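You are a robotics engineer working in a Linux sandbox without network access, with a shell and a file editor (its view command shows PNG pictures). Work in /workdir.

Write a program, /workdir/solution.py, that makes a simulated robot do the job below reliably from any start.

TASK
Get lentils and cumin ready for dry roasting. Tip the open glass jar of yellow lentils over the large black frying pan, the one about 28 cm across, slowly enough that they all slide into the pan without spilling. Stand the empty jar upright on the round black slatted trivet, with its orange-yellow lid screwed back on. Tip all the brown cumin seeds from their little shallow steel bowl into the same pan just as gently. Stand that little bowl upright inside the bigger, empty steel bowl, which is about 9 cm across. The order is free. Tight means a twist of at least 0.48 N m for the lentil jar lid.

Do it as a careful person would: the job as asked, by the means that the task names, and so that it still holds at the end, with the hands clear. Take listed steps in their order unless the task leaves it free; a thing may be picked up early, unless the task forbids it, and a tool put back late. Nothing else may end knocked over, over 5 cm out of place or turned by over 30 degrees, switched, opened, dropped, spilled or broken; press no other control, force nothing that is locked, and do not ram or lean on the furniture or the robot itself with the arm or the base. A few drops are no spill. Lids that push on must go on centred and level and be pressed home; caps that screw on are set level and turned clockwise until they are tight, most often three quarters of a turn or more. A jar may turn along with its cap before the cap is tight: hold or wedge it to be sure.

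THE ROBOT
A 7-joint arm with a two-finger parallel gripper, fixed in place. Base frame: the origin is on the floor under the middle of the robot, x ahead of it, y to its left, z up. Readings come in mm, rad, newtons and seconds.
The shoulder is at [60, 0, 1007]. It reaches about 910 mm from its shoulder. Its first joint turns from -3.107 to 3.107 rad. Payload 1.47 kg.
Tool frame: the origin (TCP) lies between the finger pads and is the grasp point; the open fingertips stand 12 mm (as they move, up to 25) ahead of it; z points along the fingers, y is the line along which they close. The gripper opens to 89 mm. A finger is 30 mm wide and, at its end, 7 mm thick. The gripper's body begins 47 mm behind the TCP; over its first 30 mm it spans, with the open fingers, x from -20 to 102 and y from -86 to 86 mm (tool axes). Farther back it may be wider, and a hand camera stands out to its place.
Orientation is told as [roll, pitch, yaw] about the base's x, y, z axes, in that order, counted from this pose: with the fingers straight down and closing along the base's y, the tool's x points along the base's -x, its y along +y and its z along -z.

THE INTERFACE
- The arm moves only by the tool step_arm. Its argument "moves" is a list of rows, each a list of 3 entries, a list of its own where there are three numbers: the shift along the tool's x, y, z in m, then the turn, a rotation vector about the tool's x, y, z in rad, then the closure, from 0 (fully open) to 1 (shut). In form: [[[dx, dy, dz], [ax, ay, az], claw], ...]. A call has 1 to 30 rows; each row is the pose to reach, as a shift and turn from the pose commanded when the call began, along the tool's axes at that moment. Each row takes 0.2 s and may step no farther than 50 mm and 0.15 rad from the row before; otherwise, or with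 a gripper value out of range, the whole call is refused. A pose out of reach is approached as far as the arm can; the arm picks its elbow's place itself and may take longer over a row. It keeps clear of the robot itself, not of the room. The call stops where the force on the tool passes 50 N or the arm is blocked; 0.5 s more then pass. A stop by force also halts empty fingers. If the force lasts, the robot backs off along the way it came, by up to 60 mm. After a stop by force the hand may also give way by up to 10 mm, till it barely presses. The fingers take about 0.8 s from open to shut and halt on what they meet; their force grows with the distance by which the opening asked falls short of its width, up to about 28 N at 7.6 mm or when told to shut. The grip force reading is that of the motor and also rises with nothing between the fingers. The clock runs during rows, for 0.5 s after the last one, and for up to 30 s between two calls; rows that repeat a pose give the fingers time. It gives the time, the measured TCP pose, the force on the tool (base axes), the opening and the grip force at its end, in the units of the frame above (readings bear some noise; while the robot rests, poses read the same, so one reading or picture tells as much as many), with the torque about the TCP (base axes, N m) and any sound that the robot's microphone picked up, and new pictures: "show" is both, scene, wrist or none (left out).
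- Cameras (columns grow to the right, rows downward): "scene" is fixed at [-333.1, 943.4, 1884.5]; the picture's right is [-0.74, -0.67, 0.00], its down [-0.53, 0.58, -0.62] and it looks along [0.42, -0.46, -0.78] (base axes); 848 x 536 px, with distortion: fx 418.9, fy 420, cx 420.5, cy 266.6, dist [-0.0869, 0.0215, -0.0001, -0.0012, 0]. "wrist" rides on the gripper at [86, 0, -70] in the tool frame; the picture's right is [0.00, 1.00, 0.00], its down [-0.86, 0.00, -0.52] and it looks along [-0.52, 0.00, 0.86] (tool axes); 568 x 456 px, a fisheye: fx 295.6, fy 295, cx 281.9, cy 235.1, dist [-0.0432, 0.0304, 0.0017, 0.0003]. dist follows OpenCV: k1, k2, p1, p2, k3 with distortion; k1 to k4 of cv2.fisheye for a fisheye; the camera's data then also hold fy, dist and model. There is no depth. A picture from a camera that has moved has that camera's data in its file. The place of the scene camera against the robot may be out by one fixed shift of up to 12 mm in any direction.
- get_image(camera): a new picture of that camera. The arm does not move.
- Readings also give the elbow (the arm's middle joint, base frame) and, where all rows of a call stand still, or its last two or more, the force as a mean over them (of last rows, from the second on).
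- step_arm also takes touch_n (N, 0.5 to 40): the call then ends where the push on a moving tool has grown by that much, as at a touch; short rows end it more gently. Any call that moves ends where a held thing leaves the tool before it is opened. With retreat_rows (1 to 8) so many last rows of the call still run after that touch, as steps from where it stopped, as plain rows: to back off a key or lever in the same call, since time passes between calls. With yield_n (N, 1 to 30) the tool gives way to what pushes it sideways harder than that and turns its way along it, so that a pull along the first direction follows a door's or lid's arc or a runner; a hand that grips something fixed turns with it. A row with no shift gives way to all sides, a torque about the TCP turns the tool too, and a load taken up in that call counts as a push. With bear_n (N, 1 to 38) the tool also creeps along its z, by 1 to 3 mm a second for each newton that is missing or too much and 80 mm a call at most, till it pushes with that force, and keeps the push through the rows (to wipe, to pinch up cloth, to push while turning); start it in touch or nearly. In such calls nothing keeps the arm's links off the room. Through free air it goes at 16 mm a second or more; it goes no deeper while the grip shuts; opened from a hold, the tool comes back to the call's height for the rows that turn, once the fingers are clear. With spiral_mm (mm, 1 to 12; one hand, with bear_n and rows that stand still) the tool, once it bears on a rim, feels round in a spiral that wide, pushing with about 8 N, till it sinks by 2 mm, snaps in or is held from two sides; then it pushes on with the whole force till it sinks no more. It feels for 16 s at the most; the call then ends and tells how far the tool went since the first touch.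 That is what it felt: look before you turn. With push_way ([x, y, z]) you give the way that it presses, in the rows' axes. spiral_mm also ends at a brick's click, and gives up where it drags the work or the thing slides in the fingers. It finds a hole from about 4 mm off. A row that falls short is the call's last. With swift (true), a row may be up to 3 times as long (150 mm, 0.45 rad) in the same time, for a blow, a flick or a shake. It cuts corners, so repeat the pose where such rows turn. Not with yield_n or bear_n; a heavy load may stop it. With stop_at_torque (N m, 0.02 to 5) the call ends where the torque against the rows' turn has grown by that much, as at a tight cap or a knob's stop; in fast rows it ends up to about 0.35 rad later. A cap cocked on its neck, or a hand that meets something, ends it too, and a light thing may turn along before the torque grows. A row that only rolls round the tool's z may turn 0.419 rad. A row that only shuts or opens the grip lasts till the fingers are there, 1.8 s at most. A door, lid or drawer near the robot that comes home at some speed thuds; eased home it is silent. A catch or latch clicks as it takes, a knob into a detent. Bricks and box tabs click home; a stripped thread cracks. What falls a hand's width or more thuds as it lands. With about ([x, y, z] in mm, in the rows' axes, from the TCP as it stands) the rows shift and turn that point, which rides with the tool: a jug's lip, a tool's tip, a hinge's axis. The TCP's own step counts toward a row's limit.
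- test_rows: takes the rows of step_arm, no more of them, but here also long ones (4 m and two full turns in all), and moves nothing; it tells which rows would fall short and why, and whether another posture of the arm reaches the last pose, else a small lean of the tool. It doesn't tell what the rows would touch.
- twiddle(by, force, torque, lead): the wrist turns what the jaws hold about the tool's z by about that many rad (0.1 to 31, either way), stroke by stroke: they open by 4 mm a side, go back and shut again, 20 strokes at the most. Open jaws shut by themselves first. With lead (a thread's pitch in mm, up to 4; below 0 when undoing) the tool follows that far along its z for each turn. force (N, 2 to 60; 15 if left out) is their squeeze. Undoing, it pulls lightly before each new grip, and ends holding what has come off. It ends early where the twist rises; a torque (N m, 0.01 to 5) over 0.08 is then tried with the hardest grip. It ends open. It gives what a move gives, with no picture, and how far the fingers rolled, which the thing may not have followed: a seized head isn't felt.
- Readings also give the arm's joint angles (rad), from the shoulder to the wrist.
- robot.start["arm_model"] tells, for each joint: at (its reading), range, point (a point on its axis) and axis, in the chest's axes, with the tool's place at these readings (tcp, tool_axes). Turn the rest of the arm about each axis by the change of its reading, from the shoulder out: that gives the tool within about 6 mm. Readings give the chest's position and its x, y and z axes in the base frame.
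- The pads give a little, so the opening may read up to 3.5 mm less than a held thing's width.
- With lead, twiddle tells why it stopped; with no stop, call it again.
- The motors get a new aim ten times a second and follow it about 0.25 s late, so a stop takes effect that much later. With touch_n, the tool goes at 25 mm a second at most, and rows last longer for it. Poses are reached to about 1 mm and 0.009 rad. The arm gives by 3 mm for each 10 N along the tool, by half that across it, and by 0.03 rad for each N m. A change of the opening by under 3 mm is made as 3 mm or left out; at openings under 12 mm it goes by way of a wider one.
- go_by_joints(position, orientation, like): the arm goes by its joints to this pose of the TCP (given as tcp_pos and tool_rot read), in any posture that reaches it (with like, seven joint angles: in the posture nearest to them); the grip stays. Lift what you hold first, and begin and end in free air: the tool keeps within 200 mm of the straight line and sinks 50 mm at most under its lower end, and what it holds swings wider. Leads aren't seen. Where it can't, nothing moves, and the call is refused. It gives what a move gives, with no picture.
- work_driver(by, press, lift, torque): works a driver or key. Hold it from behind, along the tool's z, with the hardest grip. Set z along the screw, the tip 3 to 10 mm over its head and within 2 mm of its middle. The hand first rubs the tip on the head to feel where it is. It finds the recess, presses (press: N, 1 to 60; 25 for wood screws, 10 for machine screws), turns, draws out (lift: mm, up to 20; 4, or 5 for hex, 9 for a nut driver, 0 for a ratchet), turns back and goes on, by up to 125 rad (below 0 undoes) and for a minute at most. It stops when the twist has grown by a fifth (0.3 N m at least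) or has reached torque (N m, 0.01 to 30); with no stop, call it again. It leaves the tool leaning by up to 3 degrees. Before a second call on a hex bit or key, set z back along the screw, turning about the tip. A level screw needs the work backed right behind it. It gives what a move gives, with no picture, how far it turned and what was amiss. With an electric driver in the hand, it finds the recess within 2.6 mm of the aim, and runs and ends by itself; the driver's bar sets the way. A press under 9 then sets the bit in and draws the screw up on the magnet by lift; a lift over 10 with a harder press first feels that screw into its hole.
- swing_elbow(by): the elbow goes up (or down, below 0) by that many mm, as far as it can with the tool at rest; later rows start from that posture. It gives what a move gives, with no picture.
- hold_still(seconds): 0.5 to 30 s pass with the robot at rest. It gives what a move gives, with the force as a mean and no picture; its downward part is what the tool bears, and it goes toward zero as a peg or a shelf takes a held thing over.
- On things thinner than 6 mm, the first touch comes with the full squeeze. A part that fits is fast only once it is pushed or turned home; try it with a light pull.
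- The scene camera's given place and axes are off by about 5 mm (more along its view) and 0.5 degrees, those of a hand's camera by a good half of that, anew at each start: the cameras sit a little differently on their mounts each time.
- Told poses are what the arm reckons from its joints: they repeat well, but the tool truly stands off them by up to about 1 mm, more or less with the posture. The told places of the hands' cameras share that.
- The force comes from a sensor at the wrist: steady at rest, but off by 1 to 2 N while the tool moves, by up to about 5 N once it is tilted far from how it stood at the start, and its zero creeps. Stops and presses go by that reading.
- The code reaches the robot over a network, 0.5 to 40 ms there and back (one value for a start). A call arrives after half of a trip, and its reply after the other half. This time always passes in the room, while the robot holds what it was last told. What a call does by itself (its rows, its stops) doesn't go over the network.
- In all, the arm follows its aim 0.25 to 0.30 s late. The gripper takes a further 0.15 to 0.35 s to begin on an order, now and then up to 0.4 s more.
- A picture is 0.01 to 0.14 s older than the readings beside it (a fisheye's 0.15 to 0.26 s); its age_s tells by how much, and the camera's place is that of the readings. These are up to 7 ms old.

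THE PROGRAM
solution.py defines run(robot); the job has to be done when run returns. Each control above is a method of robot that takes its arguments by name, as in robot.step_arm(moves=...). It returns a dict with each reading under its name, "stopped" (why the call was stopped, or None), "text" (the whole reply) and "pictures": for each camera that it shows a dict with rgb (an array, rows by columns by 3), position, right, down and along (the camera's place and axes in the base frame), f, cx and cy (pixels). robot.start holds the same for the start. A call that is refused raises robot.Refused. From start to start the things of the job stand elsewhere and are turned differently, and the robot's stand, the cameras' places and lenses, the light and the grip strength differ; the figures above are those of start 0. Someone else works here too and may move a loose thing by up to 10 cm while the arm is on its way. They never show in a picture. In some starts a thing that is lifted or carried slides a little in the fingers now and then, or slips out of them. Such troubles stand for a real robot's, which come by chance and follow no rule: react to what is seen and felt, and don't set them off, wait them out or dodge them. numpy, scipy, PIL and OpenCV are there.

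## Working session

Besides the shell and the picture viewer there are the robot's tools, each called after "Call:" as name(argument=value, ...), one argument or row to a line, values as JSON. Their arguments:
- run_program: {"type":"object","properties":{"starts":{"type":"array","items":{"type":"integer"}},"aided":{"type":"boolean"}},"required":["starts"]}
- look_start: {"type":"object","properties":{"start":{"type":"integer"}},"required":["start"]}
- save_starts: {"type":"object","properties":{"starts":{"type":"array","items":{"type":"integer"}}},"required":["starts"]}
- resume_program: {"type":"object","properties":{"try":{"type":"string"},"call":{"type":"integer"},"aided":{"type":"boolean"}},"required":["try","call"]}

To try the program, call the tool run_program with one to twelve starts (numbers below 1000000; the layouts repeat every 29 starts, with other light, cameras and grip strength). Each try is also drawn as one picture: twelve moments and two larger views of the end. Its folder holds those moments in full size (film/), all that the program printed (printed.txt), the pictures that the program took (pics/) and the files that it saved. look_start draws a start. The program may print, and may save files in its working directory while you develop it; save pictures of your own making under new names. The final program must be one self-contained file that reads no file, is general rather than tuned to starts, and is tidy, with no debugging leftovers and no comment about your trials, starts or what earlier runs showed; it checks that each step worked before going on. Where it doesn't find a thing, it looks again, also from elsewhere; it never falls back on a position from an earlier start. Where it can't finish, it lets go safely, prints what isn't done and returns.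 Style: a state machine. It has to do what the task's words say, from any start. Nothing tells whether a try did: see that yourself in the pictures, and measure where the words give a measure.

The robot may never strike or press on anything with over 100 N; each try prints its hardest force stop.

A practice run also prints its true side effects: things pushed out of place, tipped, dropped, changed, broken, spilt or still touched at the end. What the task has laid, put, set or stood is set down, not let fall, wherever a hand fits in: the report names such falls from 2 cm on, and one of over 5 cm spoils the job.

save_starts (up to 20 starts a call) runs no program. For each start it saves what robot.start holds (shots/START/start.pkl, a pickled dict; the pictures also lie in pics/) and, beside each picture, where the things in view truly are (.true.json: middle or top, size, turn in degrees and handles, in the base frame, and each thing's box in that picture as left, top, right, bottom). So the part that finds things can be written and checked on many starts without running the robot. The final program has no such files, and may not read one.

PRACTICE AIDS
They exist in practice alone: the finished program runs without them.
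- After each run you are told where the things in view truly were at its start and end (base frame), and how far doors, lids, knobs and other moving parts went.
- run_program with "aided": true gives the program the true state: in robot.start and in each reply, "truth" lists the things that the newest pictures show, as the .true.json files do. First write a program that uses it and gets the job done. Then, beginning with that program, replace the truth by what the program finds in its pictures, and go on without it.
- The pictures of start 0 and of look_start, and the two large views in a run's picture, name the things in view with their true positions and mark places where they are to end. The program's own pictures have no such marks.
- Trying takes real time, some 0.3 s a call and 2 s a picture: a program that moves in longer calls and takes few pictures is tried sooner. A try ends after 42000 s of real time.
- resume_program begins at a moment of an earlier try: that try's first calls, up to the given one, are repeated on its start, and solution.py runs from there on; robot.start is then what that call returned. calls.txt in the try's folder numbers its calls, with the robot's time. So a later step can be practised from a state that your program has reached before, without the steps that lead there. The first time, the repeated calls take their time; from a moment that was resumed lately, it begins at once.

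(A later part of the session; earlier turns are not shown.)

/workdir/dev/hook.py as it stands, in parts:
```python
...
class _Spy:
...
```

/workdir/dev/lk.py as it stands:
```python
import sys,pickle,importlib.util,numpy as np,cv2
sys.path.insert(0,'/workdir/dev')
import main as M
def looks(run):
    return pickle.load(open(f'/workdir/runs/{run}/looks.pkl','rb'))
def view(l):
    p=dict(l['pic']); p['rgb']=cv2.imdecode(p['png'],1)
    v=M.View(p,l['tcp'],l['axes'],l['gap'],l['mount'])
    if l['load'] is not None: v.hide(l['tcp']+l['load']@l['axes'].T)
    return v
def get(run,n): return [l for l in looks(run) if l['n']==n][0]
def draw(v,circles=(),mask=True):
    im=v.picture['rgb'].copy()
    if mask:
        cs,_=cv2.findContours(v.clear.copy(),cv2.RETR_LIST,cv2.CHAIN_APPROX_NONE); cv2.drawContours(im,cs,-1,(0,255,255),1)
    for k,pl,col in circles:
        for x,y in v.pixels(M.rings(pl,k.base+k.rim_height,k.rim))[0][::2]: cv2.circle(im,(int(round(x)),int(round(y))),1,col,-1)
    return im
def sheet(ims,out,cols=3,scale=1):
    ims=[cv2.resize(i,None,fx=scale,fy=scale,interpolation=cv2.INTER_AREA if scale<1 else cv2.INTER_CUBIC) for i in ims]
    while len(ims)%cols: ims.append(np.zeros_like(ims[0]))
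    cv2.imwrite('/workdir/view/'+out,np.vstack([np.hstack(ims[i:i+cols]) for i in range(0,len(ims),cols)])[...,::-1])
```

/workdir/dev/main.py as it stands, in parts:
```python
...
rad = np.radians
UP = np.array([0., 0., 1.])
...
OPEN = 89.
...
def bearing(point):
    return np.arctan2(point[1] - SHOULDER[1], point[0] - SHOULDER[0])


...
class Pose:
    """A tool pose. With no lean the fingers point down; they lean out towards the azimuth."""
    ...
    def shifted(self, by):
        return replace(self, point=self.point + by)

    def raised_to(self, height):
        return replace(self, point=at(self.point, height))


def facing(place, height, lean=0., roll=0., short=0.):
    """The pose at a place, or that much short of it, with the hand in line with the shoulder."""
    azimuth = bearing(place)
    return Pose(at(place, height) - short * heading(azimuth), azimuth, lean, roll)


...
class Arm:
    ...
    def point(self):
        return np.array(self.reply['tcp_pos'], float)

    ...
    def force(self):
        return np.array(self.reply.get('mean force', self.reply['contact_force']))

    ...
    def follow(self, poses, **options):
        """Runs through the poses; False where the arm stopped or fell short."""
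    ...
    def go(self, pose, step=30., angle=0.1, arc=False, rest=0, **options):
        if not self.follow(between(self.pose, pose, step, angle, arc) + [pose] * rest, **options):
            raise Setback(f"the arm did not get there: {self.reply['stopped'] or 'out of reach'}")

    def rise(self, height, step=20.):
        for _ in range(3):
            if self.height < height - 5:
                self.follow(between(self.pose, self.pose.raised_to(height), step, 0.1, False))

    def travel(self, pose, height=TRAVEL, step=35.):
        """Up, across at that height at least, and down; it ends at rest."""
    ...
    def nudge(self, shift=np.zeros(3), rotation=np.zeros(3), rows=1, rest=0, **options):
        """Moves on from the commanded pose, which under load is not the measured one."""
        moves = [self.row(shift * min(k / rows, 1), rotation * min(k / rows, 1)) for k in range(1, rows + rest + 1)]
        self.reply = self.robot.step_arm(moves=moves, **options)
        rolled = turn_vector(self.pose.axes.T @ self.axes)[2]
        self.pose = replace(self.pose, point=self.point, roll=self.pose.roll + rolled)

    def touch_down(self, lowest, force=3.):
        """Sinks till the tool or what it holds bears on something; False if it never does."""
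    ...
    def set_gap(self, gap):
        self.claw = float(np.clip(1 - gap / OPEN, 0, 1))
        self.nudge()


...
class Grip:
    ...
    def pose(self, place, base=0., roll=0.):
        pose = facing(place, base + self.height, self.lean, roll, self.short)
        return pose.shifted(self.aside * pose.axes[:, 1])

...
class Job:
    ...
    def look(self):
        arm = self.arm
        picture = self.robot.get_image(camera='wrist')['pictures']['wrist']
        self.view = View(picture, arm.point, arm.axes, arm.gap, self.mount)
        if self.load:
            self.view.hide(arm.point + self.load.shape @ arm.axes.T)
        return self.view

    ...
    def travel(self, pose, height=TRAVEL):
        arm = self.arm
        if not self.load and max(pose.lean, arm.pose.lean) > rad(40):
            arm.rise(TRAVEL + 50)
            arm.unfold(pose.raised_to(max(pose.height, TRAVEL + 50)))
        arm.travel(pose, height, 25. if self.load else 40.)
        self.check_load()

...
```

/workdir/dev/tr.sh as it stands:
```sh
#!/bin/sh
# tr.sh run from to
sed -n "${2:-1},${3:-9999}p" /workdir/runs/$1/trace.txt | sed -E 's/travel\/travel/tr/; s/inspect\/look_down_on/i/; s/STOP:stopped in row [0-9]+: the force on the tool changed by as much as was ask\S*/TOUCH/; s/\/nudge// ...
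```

```bash
cd /workdir; W=260 dev/tr.sh 027_start1 1 200 | grep -n "cap_jar" | sed -n 1,45p | cut -d: -f2- ; cat > /tmp/a.py <<'EOF'
import sys; sys.path.insert(0,'/workdir/dev')
from lk import *
ims=[]
for s in (1,2,3,4,5,6):
    L=[l for l in looks(f'027_start{s}') if l['tag'].startswith('cap_jar') and l['load'] is not None]
    print(s,[(l['n'],l['tag']) for l in L])
    ims.append(draw(view(L[-1]),mask=False))
sheet(ims,'a.png',3,0.9)
EOF
python /tmp/a.py
```

```text
86 177s cap_jar/find/i/tr/go [452.1,-108.8,1090.4] F[-0.1,0.1,-0.3] T0.0 g88.4 q[-0.3,-0.5,-0.0,2.3,-0.0,1.0,0.0]   | 
87 look cap_jar/find/i/look 
88 179s cap_jar/find/i/tr/go [413.9,86.8,1089.7] F[-0.3,0.4,-0.0] T0.0 g88.4 q[0.0,-0.7,0.1,2.4,0.1,1.1,-0.1]   | 
89 look cap_jar/find/i/look 
90 182s cap_jar/take/tr/go [471.1,100.8,1089.9] F[0.3,-0.1,0.0] T0.0 g88.4 q[-0.2,-0.2,0.4,1.9,0.1,1.4,1.0]   | 
91 184s cap_jar/take/tr/go [469.6,101.3,1005.4] F[0.7,0.1,0.1] T0.01 g88.4 q[-0.2,-0.2,0.4,2.1,0.1,1.2,1.0]   | 
92 look cap_jar/take/look 
93 186s cap_jar/take/set_gap [469.5,101.3,1005.4] F[0.2,0.0,0.4] T0.01 g81.6 q[-0.2,-0.2,0.4,2.1,0.1,1.2,1.0]   | 
94 189s cap_jar/take/go [470.1,100.5,935.9] F[0.2,0.0,0.3] T0.01 g81.6 q[-0.2,-0.1,0.4,2.3,0.1,1.0,1.0]   | 
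95 191s cap_jar/take/set_gap [470.1,100.5,936.1] F[0.1,0.0,0.4] T0.01 g68.4 q[-0.2,-0.1,0.4,2.3,0.1,1.0,1.0]   | 
96 192s cap_jar/take [470.1,100.5,936.1] F[0.1,0.0,0.4] T0.0 g68.4 q[-0.2,-0.1,0.4,2.3,0.1,1.0,1.0]   | 
97 194s cap_jar/lift/go [471.1,100.9,966.5] F[0.1,-0.2,0.2] T0.0 g68.4 q[-0.2,-0.2,0.4,2.2,0.1,1.1,1.0]   | lid [471,101,953] y-90 t1
98 196s cap_jar/find/i/tr/rise [469.1,100.4,1089.4] F[-0.1,-0.1,0.1] T0.0 g68.4 q[-0.2,-0.2,0.4,1.9,0.1,1.4,1.0]   | lid [469,100,1076] y-90 t0
99 201s cap_jar/find/i/tr/go [423.2,-101.4,1090.0] F[-0.1,0.2,-0.3] T-0.02 g67.6 q[-0.3,-0.6,-0.0,2.4,-0.0,1.1,0.0]   | lid [428,-103,1077] y-67 t20
100 look cap_jar/find/i/look 
101 207s cap_jar/seat_lid/tr/go [507.5,-123.1,1089.9] F[-0.1,-0.1,0.1] T0.0 g67.6 q[0.2,-0.1,-0.4,1.7,-0.0,1.4,-2.6]   | lid [508,-123,1080] y84 t0
102 208s cap_jar/seat_lid/tr/go [507.0,-124.2,1075.9] F[0.2,0.0,0.2] T0.0 g67.6 q[0.1,-0.1,-0.4,1.8,-0.0,1.4,-2.6]   | lid [507,-124,1066] y84 t1
103 210s cap_jar/seat_lid/go [507.3,-123.5,1075.0] F[0.0,-0.0,0.2] T0.0 g67.6 q[0.1,-0.1,-0.4,1.8,-0.0,1.4,-2.6]   | 
104 211s cap_jar/seat_lid/touch_down [507.3,-123.4,1075.0] F[0.0,-0.1,0.2] T0.0 g67.6 q[0.1,-0.1,-0.4,1.8,-0.0,1.4,-2.6]   | 
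105 214s cap_jar/seat_lid/touch_down [507.7,-123.8,1055.4] F[0.1,0.1,0.6] T0.0 g67.6 q[0.1,-0.1,-0.4,1.9,-0.0,1.3,-2.6] TOUCH  | lid [508,-124,1045] y84 t0
106 215s cap_jar/seat_lid/touch_down [507.7,-123.8,1055.4] F[0.1,0.0,2.3] T0.0 g67.6 q[0.1,-0.1,-0.4,1.8,-0.0,1.3,-2.6]   | 
107 232s cap_jar/seat_lid [503.2,-121.9,1055.8] F[-0.4,-0.1,8.1] T0.06 g67.6 q[0.1,-0.1,-0.4,1.9,-0.0,1.3,-2.6]  ['the tool went since the first touch: [-4.4,1.9,0.6]'] | jar [505,-123,978] y-174 t4; lid [503,-122,1046] y82 t1
108 235s cap_jar/screw_lid [502.0,-121.1,1057.8] F[-4.9,-1.5,15.6] T0.11 g68.0 q[0.1,-0.1,-0.3,1.8,-0.0,1.4,-1.5]   | jar [500,-117,980] y153 t9; lid [502,-122,1049] y22 t3
109 238s cap_jar/screw_lid [503.6,-118.6,1059.4] F[-1.4,2.9,15.1] T0.06 g68.0 q[0.1,-0.1,-0.3,1.9,0.0,1.3,-0.5]   | jar [511,-112,982] y125 t18; lid [504,-118,1051] y-38 t5
110 241s cap_jar/screw_lid [504.7,-119.9,1062.3] F[0.9,1.1,14.4] T0.04 g68.0 q[0.0,-0.1,-0.3,1.9,-0.0,1.3,0.6]   | jar [524,-125,984] y115 t30; lid [505,-120,1053] y-97 t9
111 244s cap_jar/screw_lid [502.7,-120.9,1034.6] F[0.0,-0.1,0.2] T0.01 g68.0 q[-0.0,-0.1,-0.2,1.9,-0.1,1.3,1.7]   | jar [549,-188,954] y44 t90; lid [503,-122,1026] y-158 t13
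112 247s cap_jar/screw_lid [504.4,-124.8,1008.6] F[2.0,-3.2,14.2] T0.11 g68.0 q[-0.1,-0.0,-0.2,2.0,-0.0,1.2,2.7]   | jar [536,-196,955] y-156 t87; lid [504,-126,1000] y142 t12
113 248s cap_jar/screw_lid [502.4,-123.5,1008.9] F[2.1,-1.0,4.7] T0.08 g68.0 q[-0.1,-0.0,-0.2,1.9,-0.0,1.3,2.7]   | jar [537,-195,954] y-149 t89; lid [502,-124,1000] y142 t12
114 250s cap_jar/let_go/set_gap [502.3,-123.2,1008.7] F[0.2,0.1,0.5] T0.0 g81.6 q[-0.1,-0.0,-0.2,1.9,-0.0,1.3,2.7]   | jar [539,-195,953] y-141 t90; lid [480,-86,923] y-120 t180
115 252s cap_jar/let_go/go [501.9,-123.2,1076.7] F[0.1,-0.1,-0.1] T0.0 g81.6 q[-0.1,-0.1,-0.2,1.8,-0.0,1.4,2.7]   | 
116 253s cap_jar/let_go/set_gap [501.9,-123.2,1076.7] F[0.1,-0.0,0.1] T0.0 g88.8 q[-0.1,-0.1,-0.2,1.8,-0.0,1.4,2.7]   | 
1 [(100, 'cap_jar/find/inspect/look_down_on/look')]
2 [(78, 'cap_jar/find/inspect/look_down_on/look')]
3 [(76, 'cap_jar/find/inspect/look_down_on/look')]
4 [(104, 'cap_jar/find/inspect/look_down_on/look')]
5 [(78, 'cap_jar/find/inspect/look_down_on/look')]
6 [(96, 'cap_jar/find/inspect/look_down_on/look')]
```

View /workdir/view/a.png

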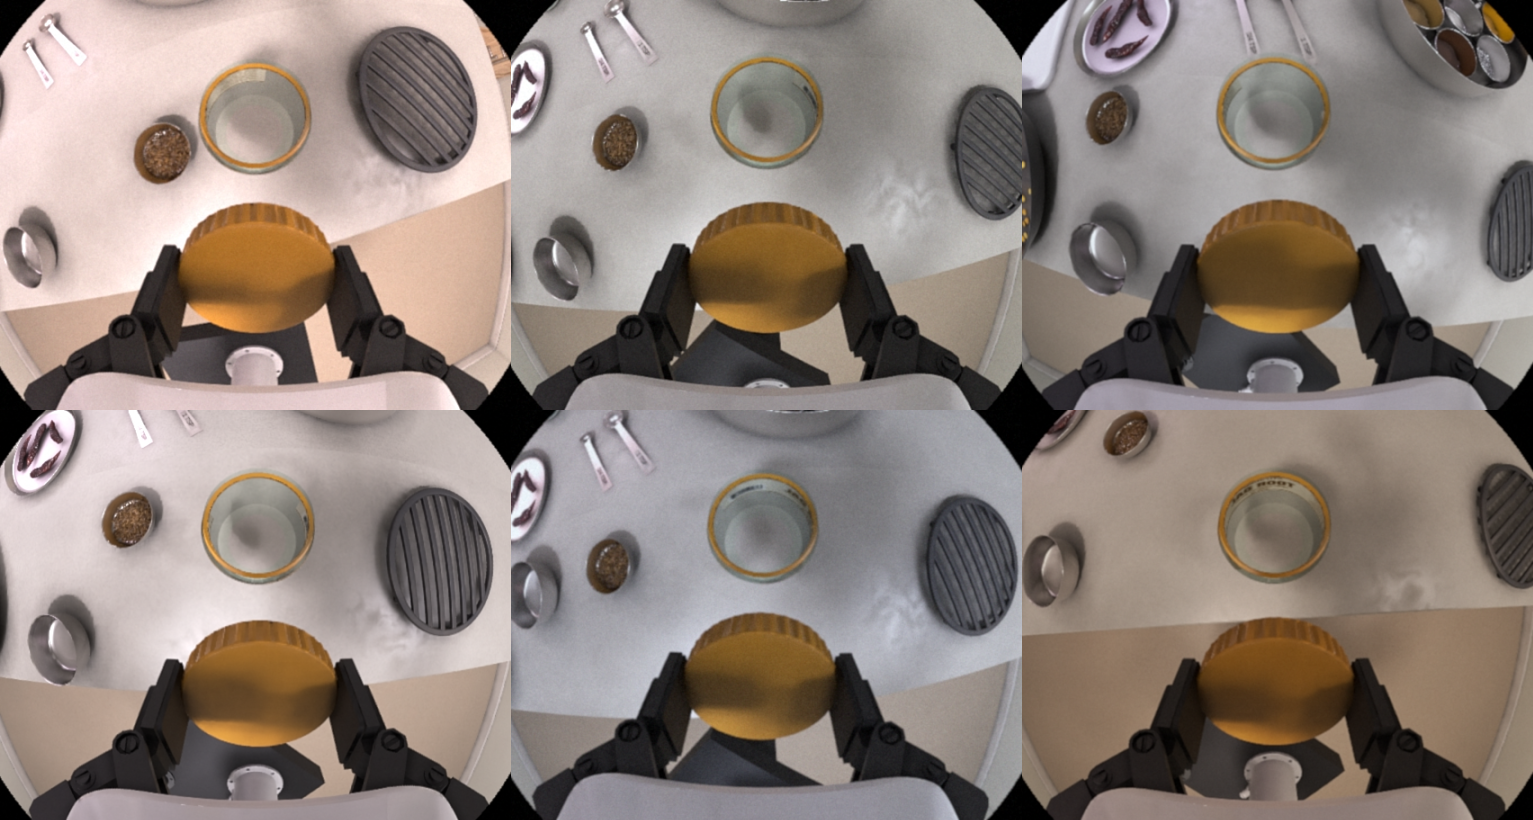

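```bash
cd /workdir; for s in 2 3 4 6; do echo "== $s"; W=300 dev/tr.sh 027_start$s 1 200 | grep  "seat_lid/touch\|seat_lid \|screw_lid\|cap_jar/let_go/set_gap" | sed -E 's/ q\[[^]]*\]//; s/cap_jar\///' ; done;  W=300 dev/tr.sh 027_start4 120 150 | sed -E 's/ q\[[^]]*\]//; s/tighten_lid\///' | cut -c1-150
```

```text
== 2
82 176s seat_lid/touch_down [515.1,357.6,1074.8] F[0.2,-0.2,0.2] T0.0 g68.8   | lid [516,358,1061] y147 t0
83 179s seat_lid/touch_down [515.9,357.7,1050.4] F[0.2,0.1,0.6] T0.0 g68.8 TOUCH  | lid [517,358,1037] y147 t0
84 180s seat_lid/touch_down [515.8,357.6,1050.4] F[1.2,0.1,2.2] T0.0 g68.8   | 
85 183s screw_lid [515.9,357.5,1050.0] F[0.9,-1.2,14.7] T0.06 g68.8   | lid [517,358,1036] y87 t0
86 186s screw_lid [516.4,357.5,1049.2] F[0.9,-1.6,14.2] T0.07 g68.8   | lid [517,358,1036] y27 t0
87 189s screw_lid [516.4,357.4,1048.4] F[-0.6,-2.3,15.7] T0.07 g68.8   | lid [517,358,1035] y-33 t0
88 192s screw_lid [516.3,357.3,1047.6] F[0.1,-1.2,13.9] T0.07 g68.8   | lid [517,358,1034] y-93 t0
89 195s screw_lid [516.3,358.1,1047.2] F[0.5,-0.2,14.6] T0.16 g68.8   | jar [517,359,976] y-75 t0; lid [517,359,1034] y-153 t0
90 196s screw_lid [516.2,357.9,1047.2] F[2.7,1.0,5.0] T0.0 g68.8   | 
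91 198s let_go/set_gap [516.3,357.9,1047.1] F[0.5,-0.5,0.6] T0.0 g81.6   | 
93 202s let_go/set_gap [515.5,357.7,1114.9] F[0.0,-0.2,0.2] T0.0 g89.0   | 
== 3
80 175s seat_lid/touch_down [360.9,404.5,1075.1] F[-0.1,0.0,-0.1] T-0.02 g68.4   | 
81 179s seat_lid/touch_down [361.2,404.3,1049.4] F[-0.6,-0.3,0.0] T-0.01 g68.4 TOUCH  | lid [360,404,1037] y3 t0
82 180s seat_lid/touch_down [361.1,404.2,1049.3] F[-0.8,-0.6,2.0] T-0.01 g68.4   | 
83 183s screw_lid [362.8,404.5,1048.4] F[0.3,-1.5,15.0] T0.06 g68.4   | jar [362,405,976] y-60 t0; lid [362,405,1036] y-57 t0
84 186s screw_lid [361.7,404.7,1047.9] F[-1.6,-1.7,14.6] T0.06 g68.4   | jar [362,406,976] y-63 t0; lid [362,406,1036] y-117 t0
85 189s screw_lid [361.4,405.9,1047.2] F[-2.0,0.2,16.0] T0.04 g68.0   | jar [362,407,976] y-65 t0; lid [362,407,1035] y-177 t0
86 192s screw_lid [362.9,406.4,1046.8] F[2.4,2.3,13.6] T0.04 g68.0   | jar [364,406,977] y-69 t0; lid [364,406,1034] y122 t0
87 195s screw_lid [362.1,405.9,1046.3] F[0.8,1.1,13.9] T0.1 g68.0   | jar [362,405,976] y-107 t0; lid [362,405,1034] y62 t0
88 196s screw_lid [362.0,405.4,1046.4] F[0.8,2.5,4.3] T0.04 g68.0   | 
89 198s let_go/set_gap [361.9,405.5,1046.4] F[0.1,0.3,0.1] T-0.01 g82.5   | 
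91 201s let_go/set_gap [361.6,404.5,1113.9] F[0.0,0.0,-0.4] T-0.01 g88.9   | 
== 4
108 206s seat_lid/touch_down [419.9,334.2,1075.3] F[-0.4,0.0,-0.2] T0.0 g68.4   | 
109 210s seat_lid/touch_down [419.6,334.4,1050.2] F[-0.6,0.0,0.2] T-0.01 g67.9 TOUCH  | lid [420,335,1037] y34 t0
110 211s seat_lid/touch_down [419.5,334.2,1050.2] F[-0.8,-0.3,1.9] T-0.01 g67.9   | 
111 214s screw_lid [420.9,335.7,1049.2] F[0.3,1.2,14.4] T0.07 g67.9   | jar [422,335,976] y-46 t0; lid [422,335,1036] y-26 t0
112 217s screw_lid [421.7,335.5,1048.3] F[0.6,0.6,14.4] T0.07 g67.9   | lid [422,335,1036] y-86 t0
113 220s screw_lid [421.8,335.4,1047.6] F[-0.1,-0.1,15.2] T0.07 g67.9   | lid [422,335,1035] y-145 t0
114 222s screw_lid [421.8,335.0,1046.9] F[0.3,-1.6,14.6] T0.04 g67.9   | lid [421,335,1034] y155 t0
115 226s screw_lid [420.9,335.4,1043.6] F[-0.1,0.9,13.4] T0.18 g67.3   | jar [421,336,976] y-88 t0; lid [421,336,1034] y99 t0
116 227s screw_lid [420.8,335.3,1043.6] F[0.9,1.2,2.4] T0.01 g67.3   | 
117 228s let_go/set_gap [419.9,334.7,1042.4] F[0.3,0.7,0.8] T0.0 g81.5   | 
119 231s let_go/set_gap [419.7,334.8,1112.4] F[-0.0,0.6,-0.1] T0.0 g88.4   | 
== 6
100 198s seat_lid/touch_down [405.5,303.9,1075.5] F[0.4,-0.4,-0.1] T0.0 g67.7   | 
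101 202s seat_lid/touch_down [405.2,303.9,1050.4] F[0.9,0.4,-0.1] T0.0 g67.7 TOUCH  | lid [405,304,1037] y60 t0
102 203s seat_lid/touch_down [405.4,304.0,1050.3] F[0.9,0.3,1.7] T0.0 g67.7   | 
103 206s screw_lid [405.1,305.0,1049.6] F[0.0,-0.5,14.0] T0.07 g67.7   | jar [405,305,977] y143 t0; lid [405,305,1036] y1 t0
104 209s screw_lid [405.1,305.2,1048.9] F[-0.9,-1.4,14.5] T0.08 g67.7   | lid [406,305,1036] y-59 t0
105 212s screw_lid [405.5,305.3,1047.9] F[0.3,1.8,14.5] T0.06 g67.7   | jar [406,305,976] y141 t0; lid [406,305,1035] y-119 t0
106 215s screw_lid [405.6,305.5,1047.3] F[1.5,1.2,13.6] T0.04 g67.7   | lid [406,305,1034] y-179 t0
107 218s screw_lid [405.9,304.7,1046.0] F[1.0,0.1,13.1] T0.14 g68.0   | jar [406,304,976] y99 t0; lid [406,304,1034] y122 t0
108 219s screw_lid [406.1,304.6,1046.1] F[1.1,1.4,3.2] T0.07 g68.0   | 
109 220s let_go/set_gap [404.9,303.5,1044.3] F[0.7,0.2,0.9] T0.0 g81.6   | 
111 224s let_go/set_gap [405.4,303.9,1115.0] F[0.3,-0.0,-0.1] T0.0 g88.7   | 
120 238s find/i/tr/go [378.4,295.3,1089.7] F[-0.2,0.6,-0.3] T-0.02 g88.4   | 
121 239s find/i/tr/go [378.1,296.2,1089.8] F[0.1,0.5,-0.1] T-0.01 g88.4   | 
122 look find/i/look 
123 243s press_and_twist/tr/go [419.7,335.7,1091.0] F[-0.3,0.1,-0.0] T0.0 g88.4   | 
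124 244s press_and_twist/set_gap [419.6,335.7,1091.1] F[-0.2,0.0,-0.2] T0.0 g19.1   | 
125 246s press_and_twist/go [419.7,335.8,1080.8] F[0.0,0.4,0.1] T0.0 g19.1   | 
126 247s press_and_twist/touch_down [419.7,335.8,1080.7] F[-0.1,0.2,0.2] T0.0 g19.1   | 
127 249s press_and_twist/touch_down [419.9,335.8,1067.2] F[-0.1,-0.2,0.8] T0.01 g19.1 TOUCH  | 
128 250s press_and_twist/touch_down [419.9,335.8,1067.1] F[-0.1,-0.1,2.3] T0.01 g19.1   | 
129 252s press_and_twist [420.0,335.7,1066.8] F[-2.3,-2.4,13.0] T0.0 g19.7   | 
130 252s press_and_twist [419.8,335.5,1066.7] F[-2.5,-0.3,23.0] T-0.02 g20.0   | 
131 253s press_and_twist [419.8,335.6,1066.7] F[-3.8,-1.7,31.3] T-0.02 g20.9   | 
132 254s press_and_twist [419.3,335.5,1066.4] F[-4.5,-2.7,41.5] T-0.01 g22.0   | 
133 256s press_and_twist [419.1,335.3,1065.5] F[-1.9,-0.6,43.6] T-0.01 g26.7   | 
134 258s press_and_twist [418.6,335.4,1065.2] F[-0.5,-0.3,44.4] T0.23 g28.1   | lid [421,336,1034] y96 t0
135 259s press_and_twist [416.0,333.2,1073.9] F[0.0,0.8,0.1] T0.01 g21.5 STOP:stopped in row 5: the held thing left the tool; the commanded pose is   
136 260s press_and_twist/set_gap [416.1,333.2,1073.7] F[-0.3,0.5,-0.2] T0.0 g88.7   | lid [421,336,1034] y96 t0
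137 261s recover/set_gap [416.1,333.2,1073.7] F[-0.3,0.5,-0.2] T0.0 g88.7   | 
138 262s recover/rise [415.4,333.2,1089.7] F[-0.4,0.5,0.3] T0.01 g88.7   | 
139 263s recover/set_gap [415.6,333.0,1090.2] F[-0.5,0.4,0.1] T0.01 g88.7   | 
140 266s find/i/tr/go [378.9,296.6,1089.7] F[0.1,-0.1,0.0] T0.0 g88.7   | 
141 look find/i/look 
142 270s press_and_twist/tr/go [420.9,335.1,1090.4] F[-0.5,0.8,-0.1] T0.0 g88.7   | 
143 272s press_and_twist/set_gap [420.9,335.1,1090.4] F[-0.5,0.9,-0.1] T0.0 g18.8   | 
144 273s press_and_twist/go [420.3,334.8,1081.4] F[-0.4,0.4,0.1] T0.0 g18.8   | 
145 274s press_and_twist/touch_down [420.3,334.8,1081.5] F[-0.5,0.2,0.1] T0.0 g18.8   | 
146 277s press_and_twist/touch_down [420.4,334.8,1067.3] F[-0.4,0.2,0.4] T0.01 g18.8 TOUCH  | 
147 278s press_and_twist/touch_down [420.4,334.8,1067.2] F[-0.3,0.3,1.8] T0.01 g18.8   | 
148 279s press_and_twist [420.5,334.7,1066.9] F[-2.7,-1.8,12.6] T0.01 g19.1   | 
149 280s press_and_twist [420.7,334.7,1066.8] F[-3.1,-2.5,22.6] T0.01 g19.7   | 
150 281s press_and_twist [420.5,334.8,1066.7] F[-3.2,-2.7,30.9] T0.01 g20.3   | 
```

```bash
cd /workdir; W=200 dev/tr.sh 027_start2 1 400 | grep nest_bowl | sed -E 's/ q\[[^]]*\]//' | head -8
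cat > dev/x4.py <<'EOF'

def run(robot):
    spy=_Spy(robot); job=Job(spy); spy.job=job; a=job.arm
    a.pose=Pose(a.point,bearing(a.point),rad(20))
    def say(t): 
        c=spy.T['cumin']; s=spy.T['steel']
        print(t,a.point.round(1),'h %.1f'%a.height,a.force.round(1),'g',a.gap,a.reply['grip_force'],c['centre'],c['tilt'],s['centre'],s['tilt'],(a.reply['stopped'] or '')[:70])
    bowl=np.array(spy.T['cumin']['centre'][:2],float); steel=np.array(spy.T['steel']['centre'][:2],float)
    for tip,gapto in ((12,45),(7,45),(7,89)):
        bowl=np.array(spy.T['cumin']['centre'][:2],float)
        a.set_gap(14)
        job.travel(facing(bowl+[1.5,1.5],80),80)
        a.go(a.pose.raised_to(25+tip),5.,rest=1,touch_n=5); say('in')
        a.set_gap(gapto); a.nudge(rest=2); say('spread')
        a.go(a.pose.shifted(30*UP),8.,rest=2); say('lifted')
        if tip==7 and gapto==89: break
        a.touch_down(25); say('down')
        a.set_gap(14); say('released'); a.rise(80)
    job.look(); cv2.imwrite('in.png',job.view.picture['rgb'][...,::-1])
    job.travel(facing(steel+[2,0],90),90); say('over')
    a.go(a.pose.raised_to(55),5.); a.touch_down(25); say('down')
    a.set_gap(14); say('released'); a.rise(120,8.); say('up')
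EOF
cat dev/main.py dev/hook.py dev/x4.py > solution.py
```

```text
178 361s nest_bowl/find/i/tr/go [210.7,418.5,1089.9] F[0.2,-0.2,0.5] T0.03 g89.0   | 
179 look nest_bowl/find/i/look 
180 363s nest_bowl/find/i/tr/go [370.3,419.0,1089.1] F[0.8,-0.1,0.5] T0.03 g89.0   | 
181 look nest_bowl/find/i/look 
182 365s nest_bowl/take/tr/go [425.8,446.7,1089.7] F[0.4,-0.1,0.5] T0.0 g89.0   | 
183 366s nest_bowl/take/tr/go [426.7,447.8,1013.2] F[0.6,-0.1,0.5] T0.01 g89.0   | 
184 look nest_bowl/take/look 
185 368s nest_bowl/take/set_gap [426.7,447.9,1013.4] F[0.4,-0.2,0.7] T0.01 g24.0   | 
```

Call:
resume_program(
  try="runs/027_start2",
  call=181,
  aided=true,
)

```text
start 2: the program ran to its end; ended at 424 s after 37 calls; force stops 0; side effects: none; picture: runs/033_start2/film.png
truly, at the start (base frame, mm): lentil jar middle [567.0, 352.0, 976.0], turned -28.0 degrees; frying pan middle [8.0, 769.0, 958.0], turned 135.0 degrees; trivet middle [704.0, 108.0, 924.0], turned 105.0 degrees; cumin bowl middle [412.0, 480.0, 926.0], turned -37.0 degrees; steel serving bowl middle [232.0, 474.0, 935.0], turned 163.0 degrees
truly, at the end (base frame, mm): lentil jar middle [705.0, 108.0, 994.0], turned -121.0 degrees; frying pan middle [8.0, 769.0, 958.0], turned 135.0 degrees; trivet middle [704.0, 108.0, 924.0], turned 105.0 degrees; cumin bowl middle [412.0, 470.0, 926.0], turned -50.0 degrees; steel serving bowl middle [200.0, 486.0, 935.0], turned 162.0 degrees; dried chilli middle [359.0, 667.0, 922.0], turned -31.0 degrees; chilli plate middle [371.0, 704.0, 923.0], turned -45.0 degrees; dried chilli middle [402.0, 698.0, 922.0], turned 73.0 degrees; quarter teaspoon middle [482.0, 594.0, 916.0], turned -113.0 degrees; dried chilli middle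 [349.0, 734.0, 922.0], turned 35.0 degrees; dried chilli middle [370.0, 716.0, 923.0], turned -149.0 degrees; measuring teaspoon middle [524.0, 565.0, 917.0], turned -107.0 degrees; hing pot middle [509.0, 757.0, 943.0], turned -37.0 degrees; hing pot lid middle [554.0, 729.0, 921.0], turned -45.0 degrees; ground coriander cup middle [647.0, 500.0, 937.0], turned -45.0 degrees; garam masala cup middle [649.0, 436.0, 937.0], turned -45.0 degrees
truly, parts that move: top right drawer unit pan drawer slides from 0 (shut) to 475 (open) mm: 0 at the start, 0 to 0 on the way, 0 at the end; front right knob turns from 0 (shut) to 180 (open) degrees: 0 at the start, 0 to 0 on the way, 0 at the end; front right coil turns from 0 (shut) to 100 (open) degrees: -0 at the start, -0 to -0 on the way, -0 at the end; back right knob turns from 0 (shut) to 180 (open) degrees: 0 at the start, 0 to 0 on the way, 0 at the end; back left knob turns from 0 (shut) to 180 (open) degrees: 0 at the start, 0 to 0 on the way, 0 at the end
in [406.5 465.9 952.2] h 37.2 [ 0.6 -0.4  0.9] g 13.4 0.1 [405.0, 465.0, 926.0] 0 [232.0, 474.0, 935.0] 0 
spread [406.7 465.7 952.5] h 37.5 [ 0.3 -0.5  1.7] g 45.4 0.0 [407.0, 466.0, 926.0] 0 [232.0, 474.0, 935.0] 0 
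lifted [406.7 465.8 982.7] h 67.7 [ 0.6 -0.2  0.3] g 45.4 0.0 [407.0, 465.0, 956.0] 1 [232.0, 474.0, 935.0] 0 
down [406.9 466.7 952.3] h 37.3 [0.7 0.2 2.6] g 46.1 0.1 [407.0, 466.0, 926.0] 0 [232.0, 474.0, 935.0] 0 
released [406.6 466.2 951.8] h 36.8 [0.5 0.  2.6] g 13.4 0.1 [407.0, 466.0, 926.0] 0 [232.0, 474.0, 935.0] 0 
in [408.1 467.5 947.4] h 32.4 [ 0.8 -0.2  0.9] g 13.4 0.0 [407.0, 466.0, 926.0] 0 [232.0, 474.0, 935.0] 0 
spread [408.2 467.4 947.3] h 32.3 [ 0.7 -0.2  0.4] g 45.1 0.0 [408.0, 467.0, 928.0] 5 [232.0, 474.0, 935.0] 0 
lifted [408.4 467.3 977.6] h 62.6 [ 0.7 -0.1  0.4] g 45.1 0.1 [409.0, 467.0, 958.0] 5 [232.0, 474.0, 935.0] 0 
down [408.  467.1 945.4] h 30.4 [0.7 0.6 2.4] g 45.4 0.0 [409.0, 468.0, 926.0] 0 [232.0, 474.0, 935.0] 0 
released [408.1 467.2 944.6] h 29.6 [0.7 0.  1.6] g 14.4 0.1 [409.0, 468.0, 926.0] 0 [232.0, 474.0, 935.0] 0 
in [410.6 469.6 946.5] h 31.5 [ 0.6 -0.2  0.7] g 14.4 0.2 [409.0, 468.0, 926.0] 0 [232.0, 474.0, 935.0] 0 
spread [410.6 469.5 946.7] h 31.7 [ 0.7 -0.1  0.9] g 89.0 0.1 [412.0, 470.0, 926.0] 0 [232.0, 474.0, 935.0] 0 
lifted [410.  469.6 977.1] h 62.1 [0.8 0.1 0.6] g 89.0 0.0 [412.0, 470.0, 926.0] 0 [232.0, 474.0, 935.0] 0 
over [ 233.9  474.2 1006.1] h 91.1 [ 0.6 -0.   0.7] g 89.0 0.0 [412.0, 470.0, 926.0] 0 [232.0, 474.0, 935.0] 0 
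down [233.8 475.1 966.9] h 51.9 [0.5 0.1 2.4] g 89.0 0.4 [412.0, 470.0, 926.0] 0 [232.0, 474.0, 935.0] 0 
released [234.4 474.1 965.9] h 50.9 [0.8 0.1 2. ] g 14.4 0.3 [412.0, 470.0, 926.0] 0 [200.0, 486.0, 935.0] 0 
up [ 233.7  474.6 1035. ] h 120.0 [0.7 0.  0.5] g 14.4 0.0 [412.0, 470.0, 926.0] 0 [200.0, 486.0, 935.0] 0
```

```bash
cd /workdir; cat > dev/x4.py <<'EOF'

def run(robot):
    spy=_Spy(robot); job=Job(spy); spy.job=job; a=job.arm
    a.pose=Pose(a.point,bearing(a.point),rad(20))
    def say(t): 
        c=spy.T['cumin']
        print(t,'h %.1f'%a.height,a.force.round(1),'g',a.gap,a.reply['grip_force'],(np.array(c['centre'])-a.point).round(0),c['tilt'],(a.reply['stopped'] or '')[:70])
    ims=[]
    for tip,gapto in ((10,34),(10,38),(10,42),(10,48),(10,55),(13,44),(7,40),(7,50)):
        bowl=np.array(spy.T['cumin']['centre'][:2],float)
        a.set_gap(14)
        job.travel(facing(bowl+[1.5,1.5],80),80)
        a.go(a.pose.raised_to(25+tip),5.,rest=1,touch_n=5); 
        a.claw=1-gapto/OPEN; a.nudge(rest=3); say('%d %d spread'%(tip,gapto))
        a.go(a.pose.shifted(12*UP),4.,rest=2); say('   lifted')
        p=a.pose
        a.follow([p.shifted(v) for v in (np.array([0,45,0.]),np.zeros(3),np.array([45,0,0.]),np.zeros(3),45*UP,0*UP,45*UP,0*UP,0*UP)]); say('   shaken')
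        job.look(); ims.append(job.view.picture['rgb'][150:,100:470,::-1])
        a.touch_down(25); say('   down')
        a.set_gap(14);  a.rise(80)
    cv2.imwrite('in.png',np.vstack([np.hstack(ims[:4]),np.hstack(ims[4:])]))
EOF
cat dev/main.py dev/hook.py dev/x4.py > solution.py
```

```text
(no output)
```

Call:
resume_program(
  try="runs/027_start2",
  call=181,
  aided=true,
)

```text
start 2: the program ran to its end; ended at 515 s after 99 calls; force stops 0; side effects: none; picture: runs/034_start2/film.png
truly, at the start (base frame, mm): lentil jar middle [567.0, 352.0, 976.0], turned -28.0 degrees; frying pan middle [8.0, 769.0, 958.0], turned 135.0 degrees; trivet middle [704.0, 108.0, 924.0], turned 105.0 degrees; cumin bowl middle [412.0, 480.0, 926.0], turned -37.0 degrees; steel serving bowl middle [232.0, 474.0, 935.0], turned 163.0 degrees
truly, at the end (base frame, mm): lentil jar middle [705.0, 108.0, 994.0], turned -121.0 degrees; frying pan middle [8.0, 769.0, 958.0], turned 135.0 degrees; trivet middle [704.0, 108.0, 924.0], turned 105.0 degrees; cumin bowl middle [416.0, 479.0, 926.0], turned -51.0 degrees; steel serving bowl middle [232.0, 474.0, 935.0], turned 163.0 degrees; quarter teaspoon middle [482.0, 594.0, 916.0], turned -113.0 degrees; measuring teaspoon middle [524.0, 565.0, 917.0], turned -107.0 degrees; dried chilli middle [359.0, 667.0, 922.0], turned -31.0 degrees; dried chilli middle [402.0, 698.0, 922.0], turned 73.0 degrees; ground coriander cup middle [647.0, 500.0, 937.0], turned -45.0 degrees; chilli plate middle [371.0, 704.0, 923.0], turned -45.0 degrees; garam masala cup middle [649.0, 436.0, 937.0], turned -45.0 degrees; dried chilli middle [370.0, 716.0, 923.0], turned -149.0 degrees; dried chilli middle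 [349.0, 734.0, 922.0], turned 35.0 degrees; hing pot lid middle [554.0, 729.0, 921.0], turned -45.0 degrees; spare spice cup middle [703.0, 471.0, 937.0], turned -45.0 degrees
10 34 spread h 35.3 [ 0.7 -0.3  1.2] g 33.6 0.0 [ -0.   0. -24.] 1 
   lifted h 46.8 [ 0.6 -0.2  0.3] g 33.6 0.0 [  0.   1. -24.] 1 
   shaken h 47.3 [ 0.3 -0.2  0.3] g 33.6 0.1 [ -1.   1. -24.] 1 
   down h 35.4 [ 0.5 -0.   2.7] g 33.6 0.1 [ -0.   1. -24.] 1 
10 38 spread h 35.1 [ 0.6 -0.   1.3] g 38.1 0.1 [  0.  -1. -24.] 1 
   lifted h 47.0 [ 0.7 -0.1  0.5] g 37.8 0.0 [  0.  -0. -24.] 0 
   shaken h 46.5 [0.8 0.1 0.5] g 37.8 0.1 [  1.   1. -24.] 0 
   down h 35.1 [0.7 0.1 2.6] g 38.1 0.1 [  1.  -1. -24.] 0 
10 42 spread h 34.6 [ 0.6 -0.   0.6] g 42.2 0.0 [  0.   0. -23.] 2 
   lifted h 46.5 [0.8 0.2 0.4] g 42.2 0.1 [  0.  -0. -22.] 2 
   shaken h 45.7 [ 0.7 -0.1  0.5] g 42.2 0.1 [  0.  -0. -22.] 2 
   down h 32.8 [1.1 0.3 2.7] g 42.9 0.0 [ -0.  -1. -22.] 0 
10 48 spread h 34.7 [0.8 0.  0.5] g 48.6 0.0 [  1.   1. -22.] 1 
   lifted h 46.8 [ 0.8 -0.   0.3] g 48.6 0.0 [  1.   1. -22.] 1 
   shaken h 46.7 [ 0.9 -0.1  0.9] g 48.6 0.0 [  1.   2. -22.] 1 
   down h 32.7 [0.9 0.2 2.9] g 48.3 0.1 [ -0.  -0. -22.] 0 
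10 55 spread h 35.8 [ 1.  -0.1  0.9] g 50.6 0.1 [  1.   0. -25.] 0 
   lifted h 46.9 [1.  0.  0.3] g 56.3 0.0 [  0.   0. -24.] 1 
   shaken h 48.0 [0.7 0.1 0.2] g 56.3 0.0 [  1.  -1. -25.] 1 
   down h 34.2 [1.  0.  3.3] g 56.3 0.0 [  1.  -0. -23.] 0 
13 44 spread h 37.9 [0.9 0.1 0.4] g 44.2 0.0 [ -1.  -1. -25.] 0 
   lifted h 49.8 [0.9 0.2 0.1] g 44.2 0.1 [ -1.  -1. -25.] 1 
   shaken h 49.6 [0.7 0.  0.3] g 44.2 0.2 [ -1.  -2. -25.] 1 
   down h 35.6 [0.9 0.4 2.4] g 44.5 0.0 [ -2.  -2. -25.] 0 
7 40 spread h 32.9 [0.6 0.4 0.6] g 40.3 0.0 [ -1.   0. -21.] 0 
   lifted h 44.4 [0.8 0.3 0.3] g 40.3 0.0 [  0.   0. -20.] 1 
   shaken h 44.7 [0.8 0.3 0.3] g 40.3 0.1 [  1.   2. -21.] 1 
   down h 31.9 [0.5 0.4 2.5] g 40.6 0.1 [  0.   1. -21.] 0 
7 50 spread h 32.2 [0.9 0.5 1.2] g 50.9 0.1 [  0.  -0. -21.] 0 
   lifted h 43.8 [0.7 0.4 0. ] g 50.6 0.0 [  0.  -0. -22.] 0 
   shaken h 44.0 [1.  0.6 0.7] g 50.6 0.0 [ -0.   0. -22.] 0 
   down h 31.4 [0.8 0.3 1.7] g 50.9 0.0 [  1.   1. -20.] 0
```

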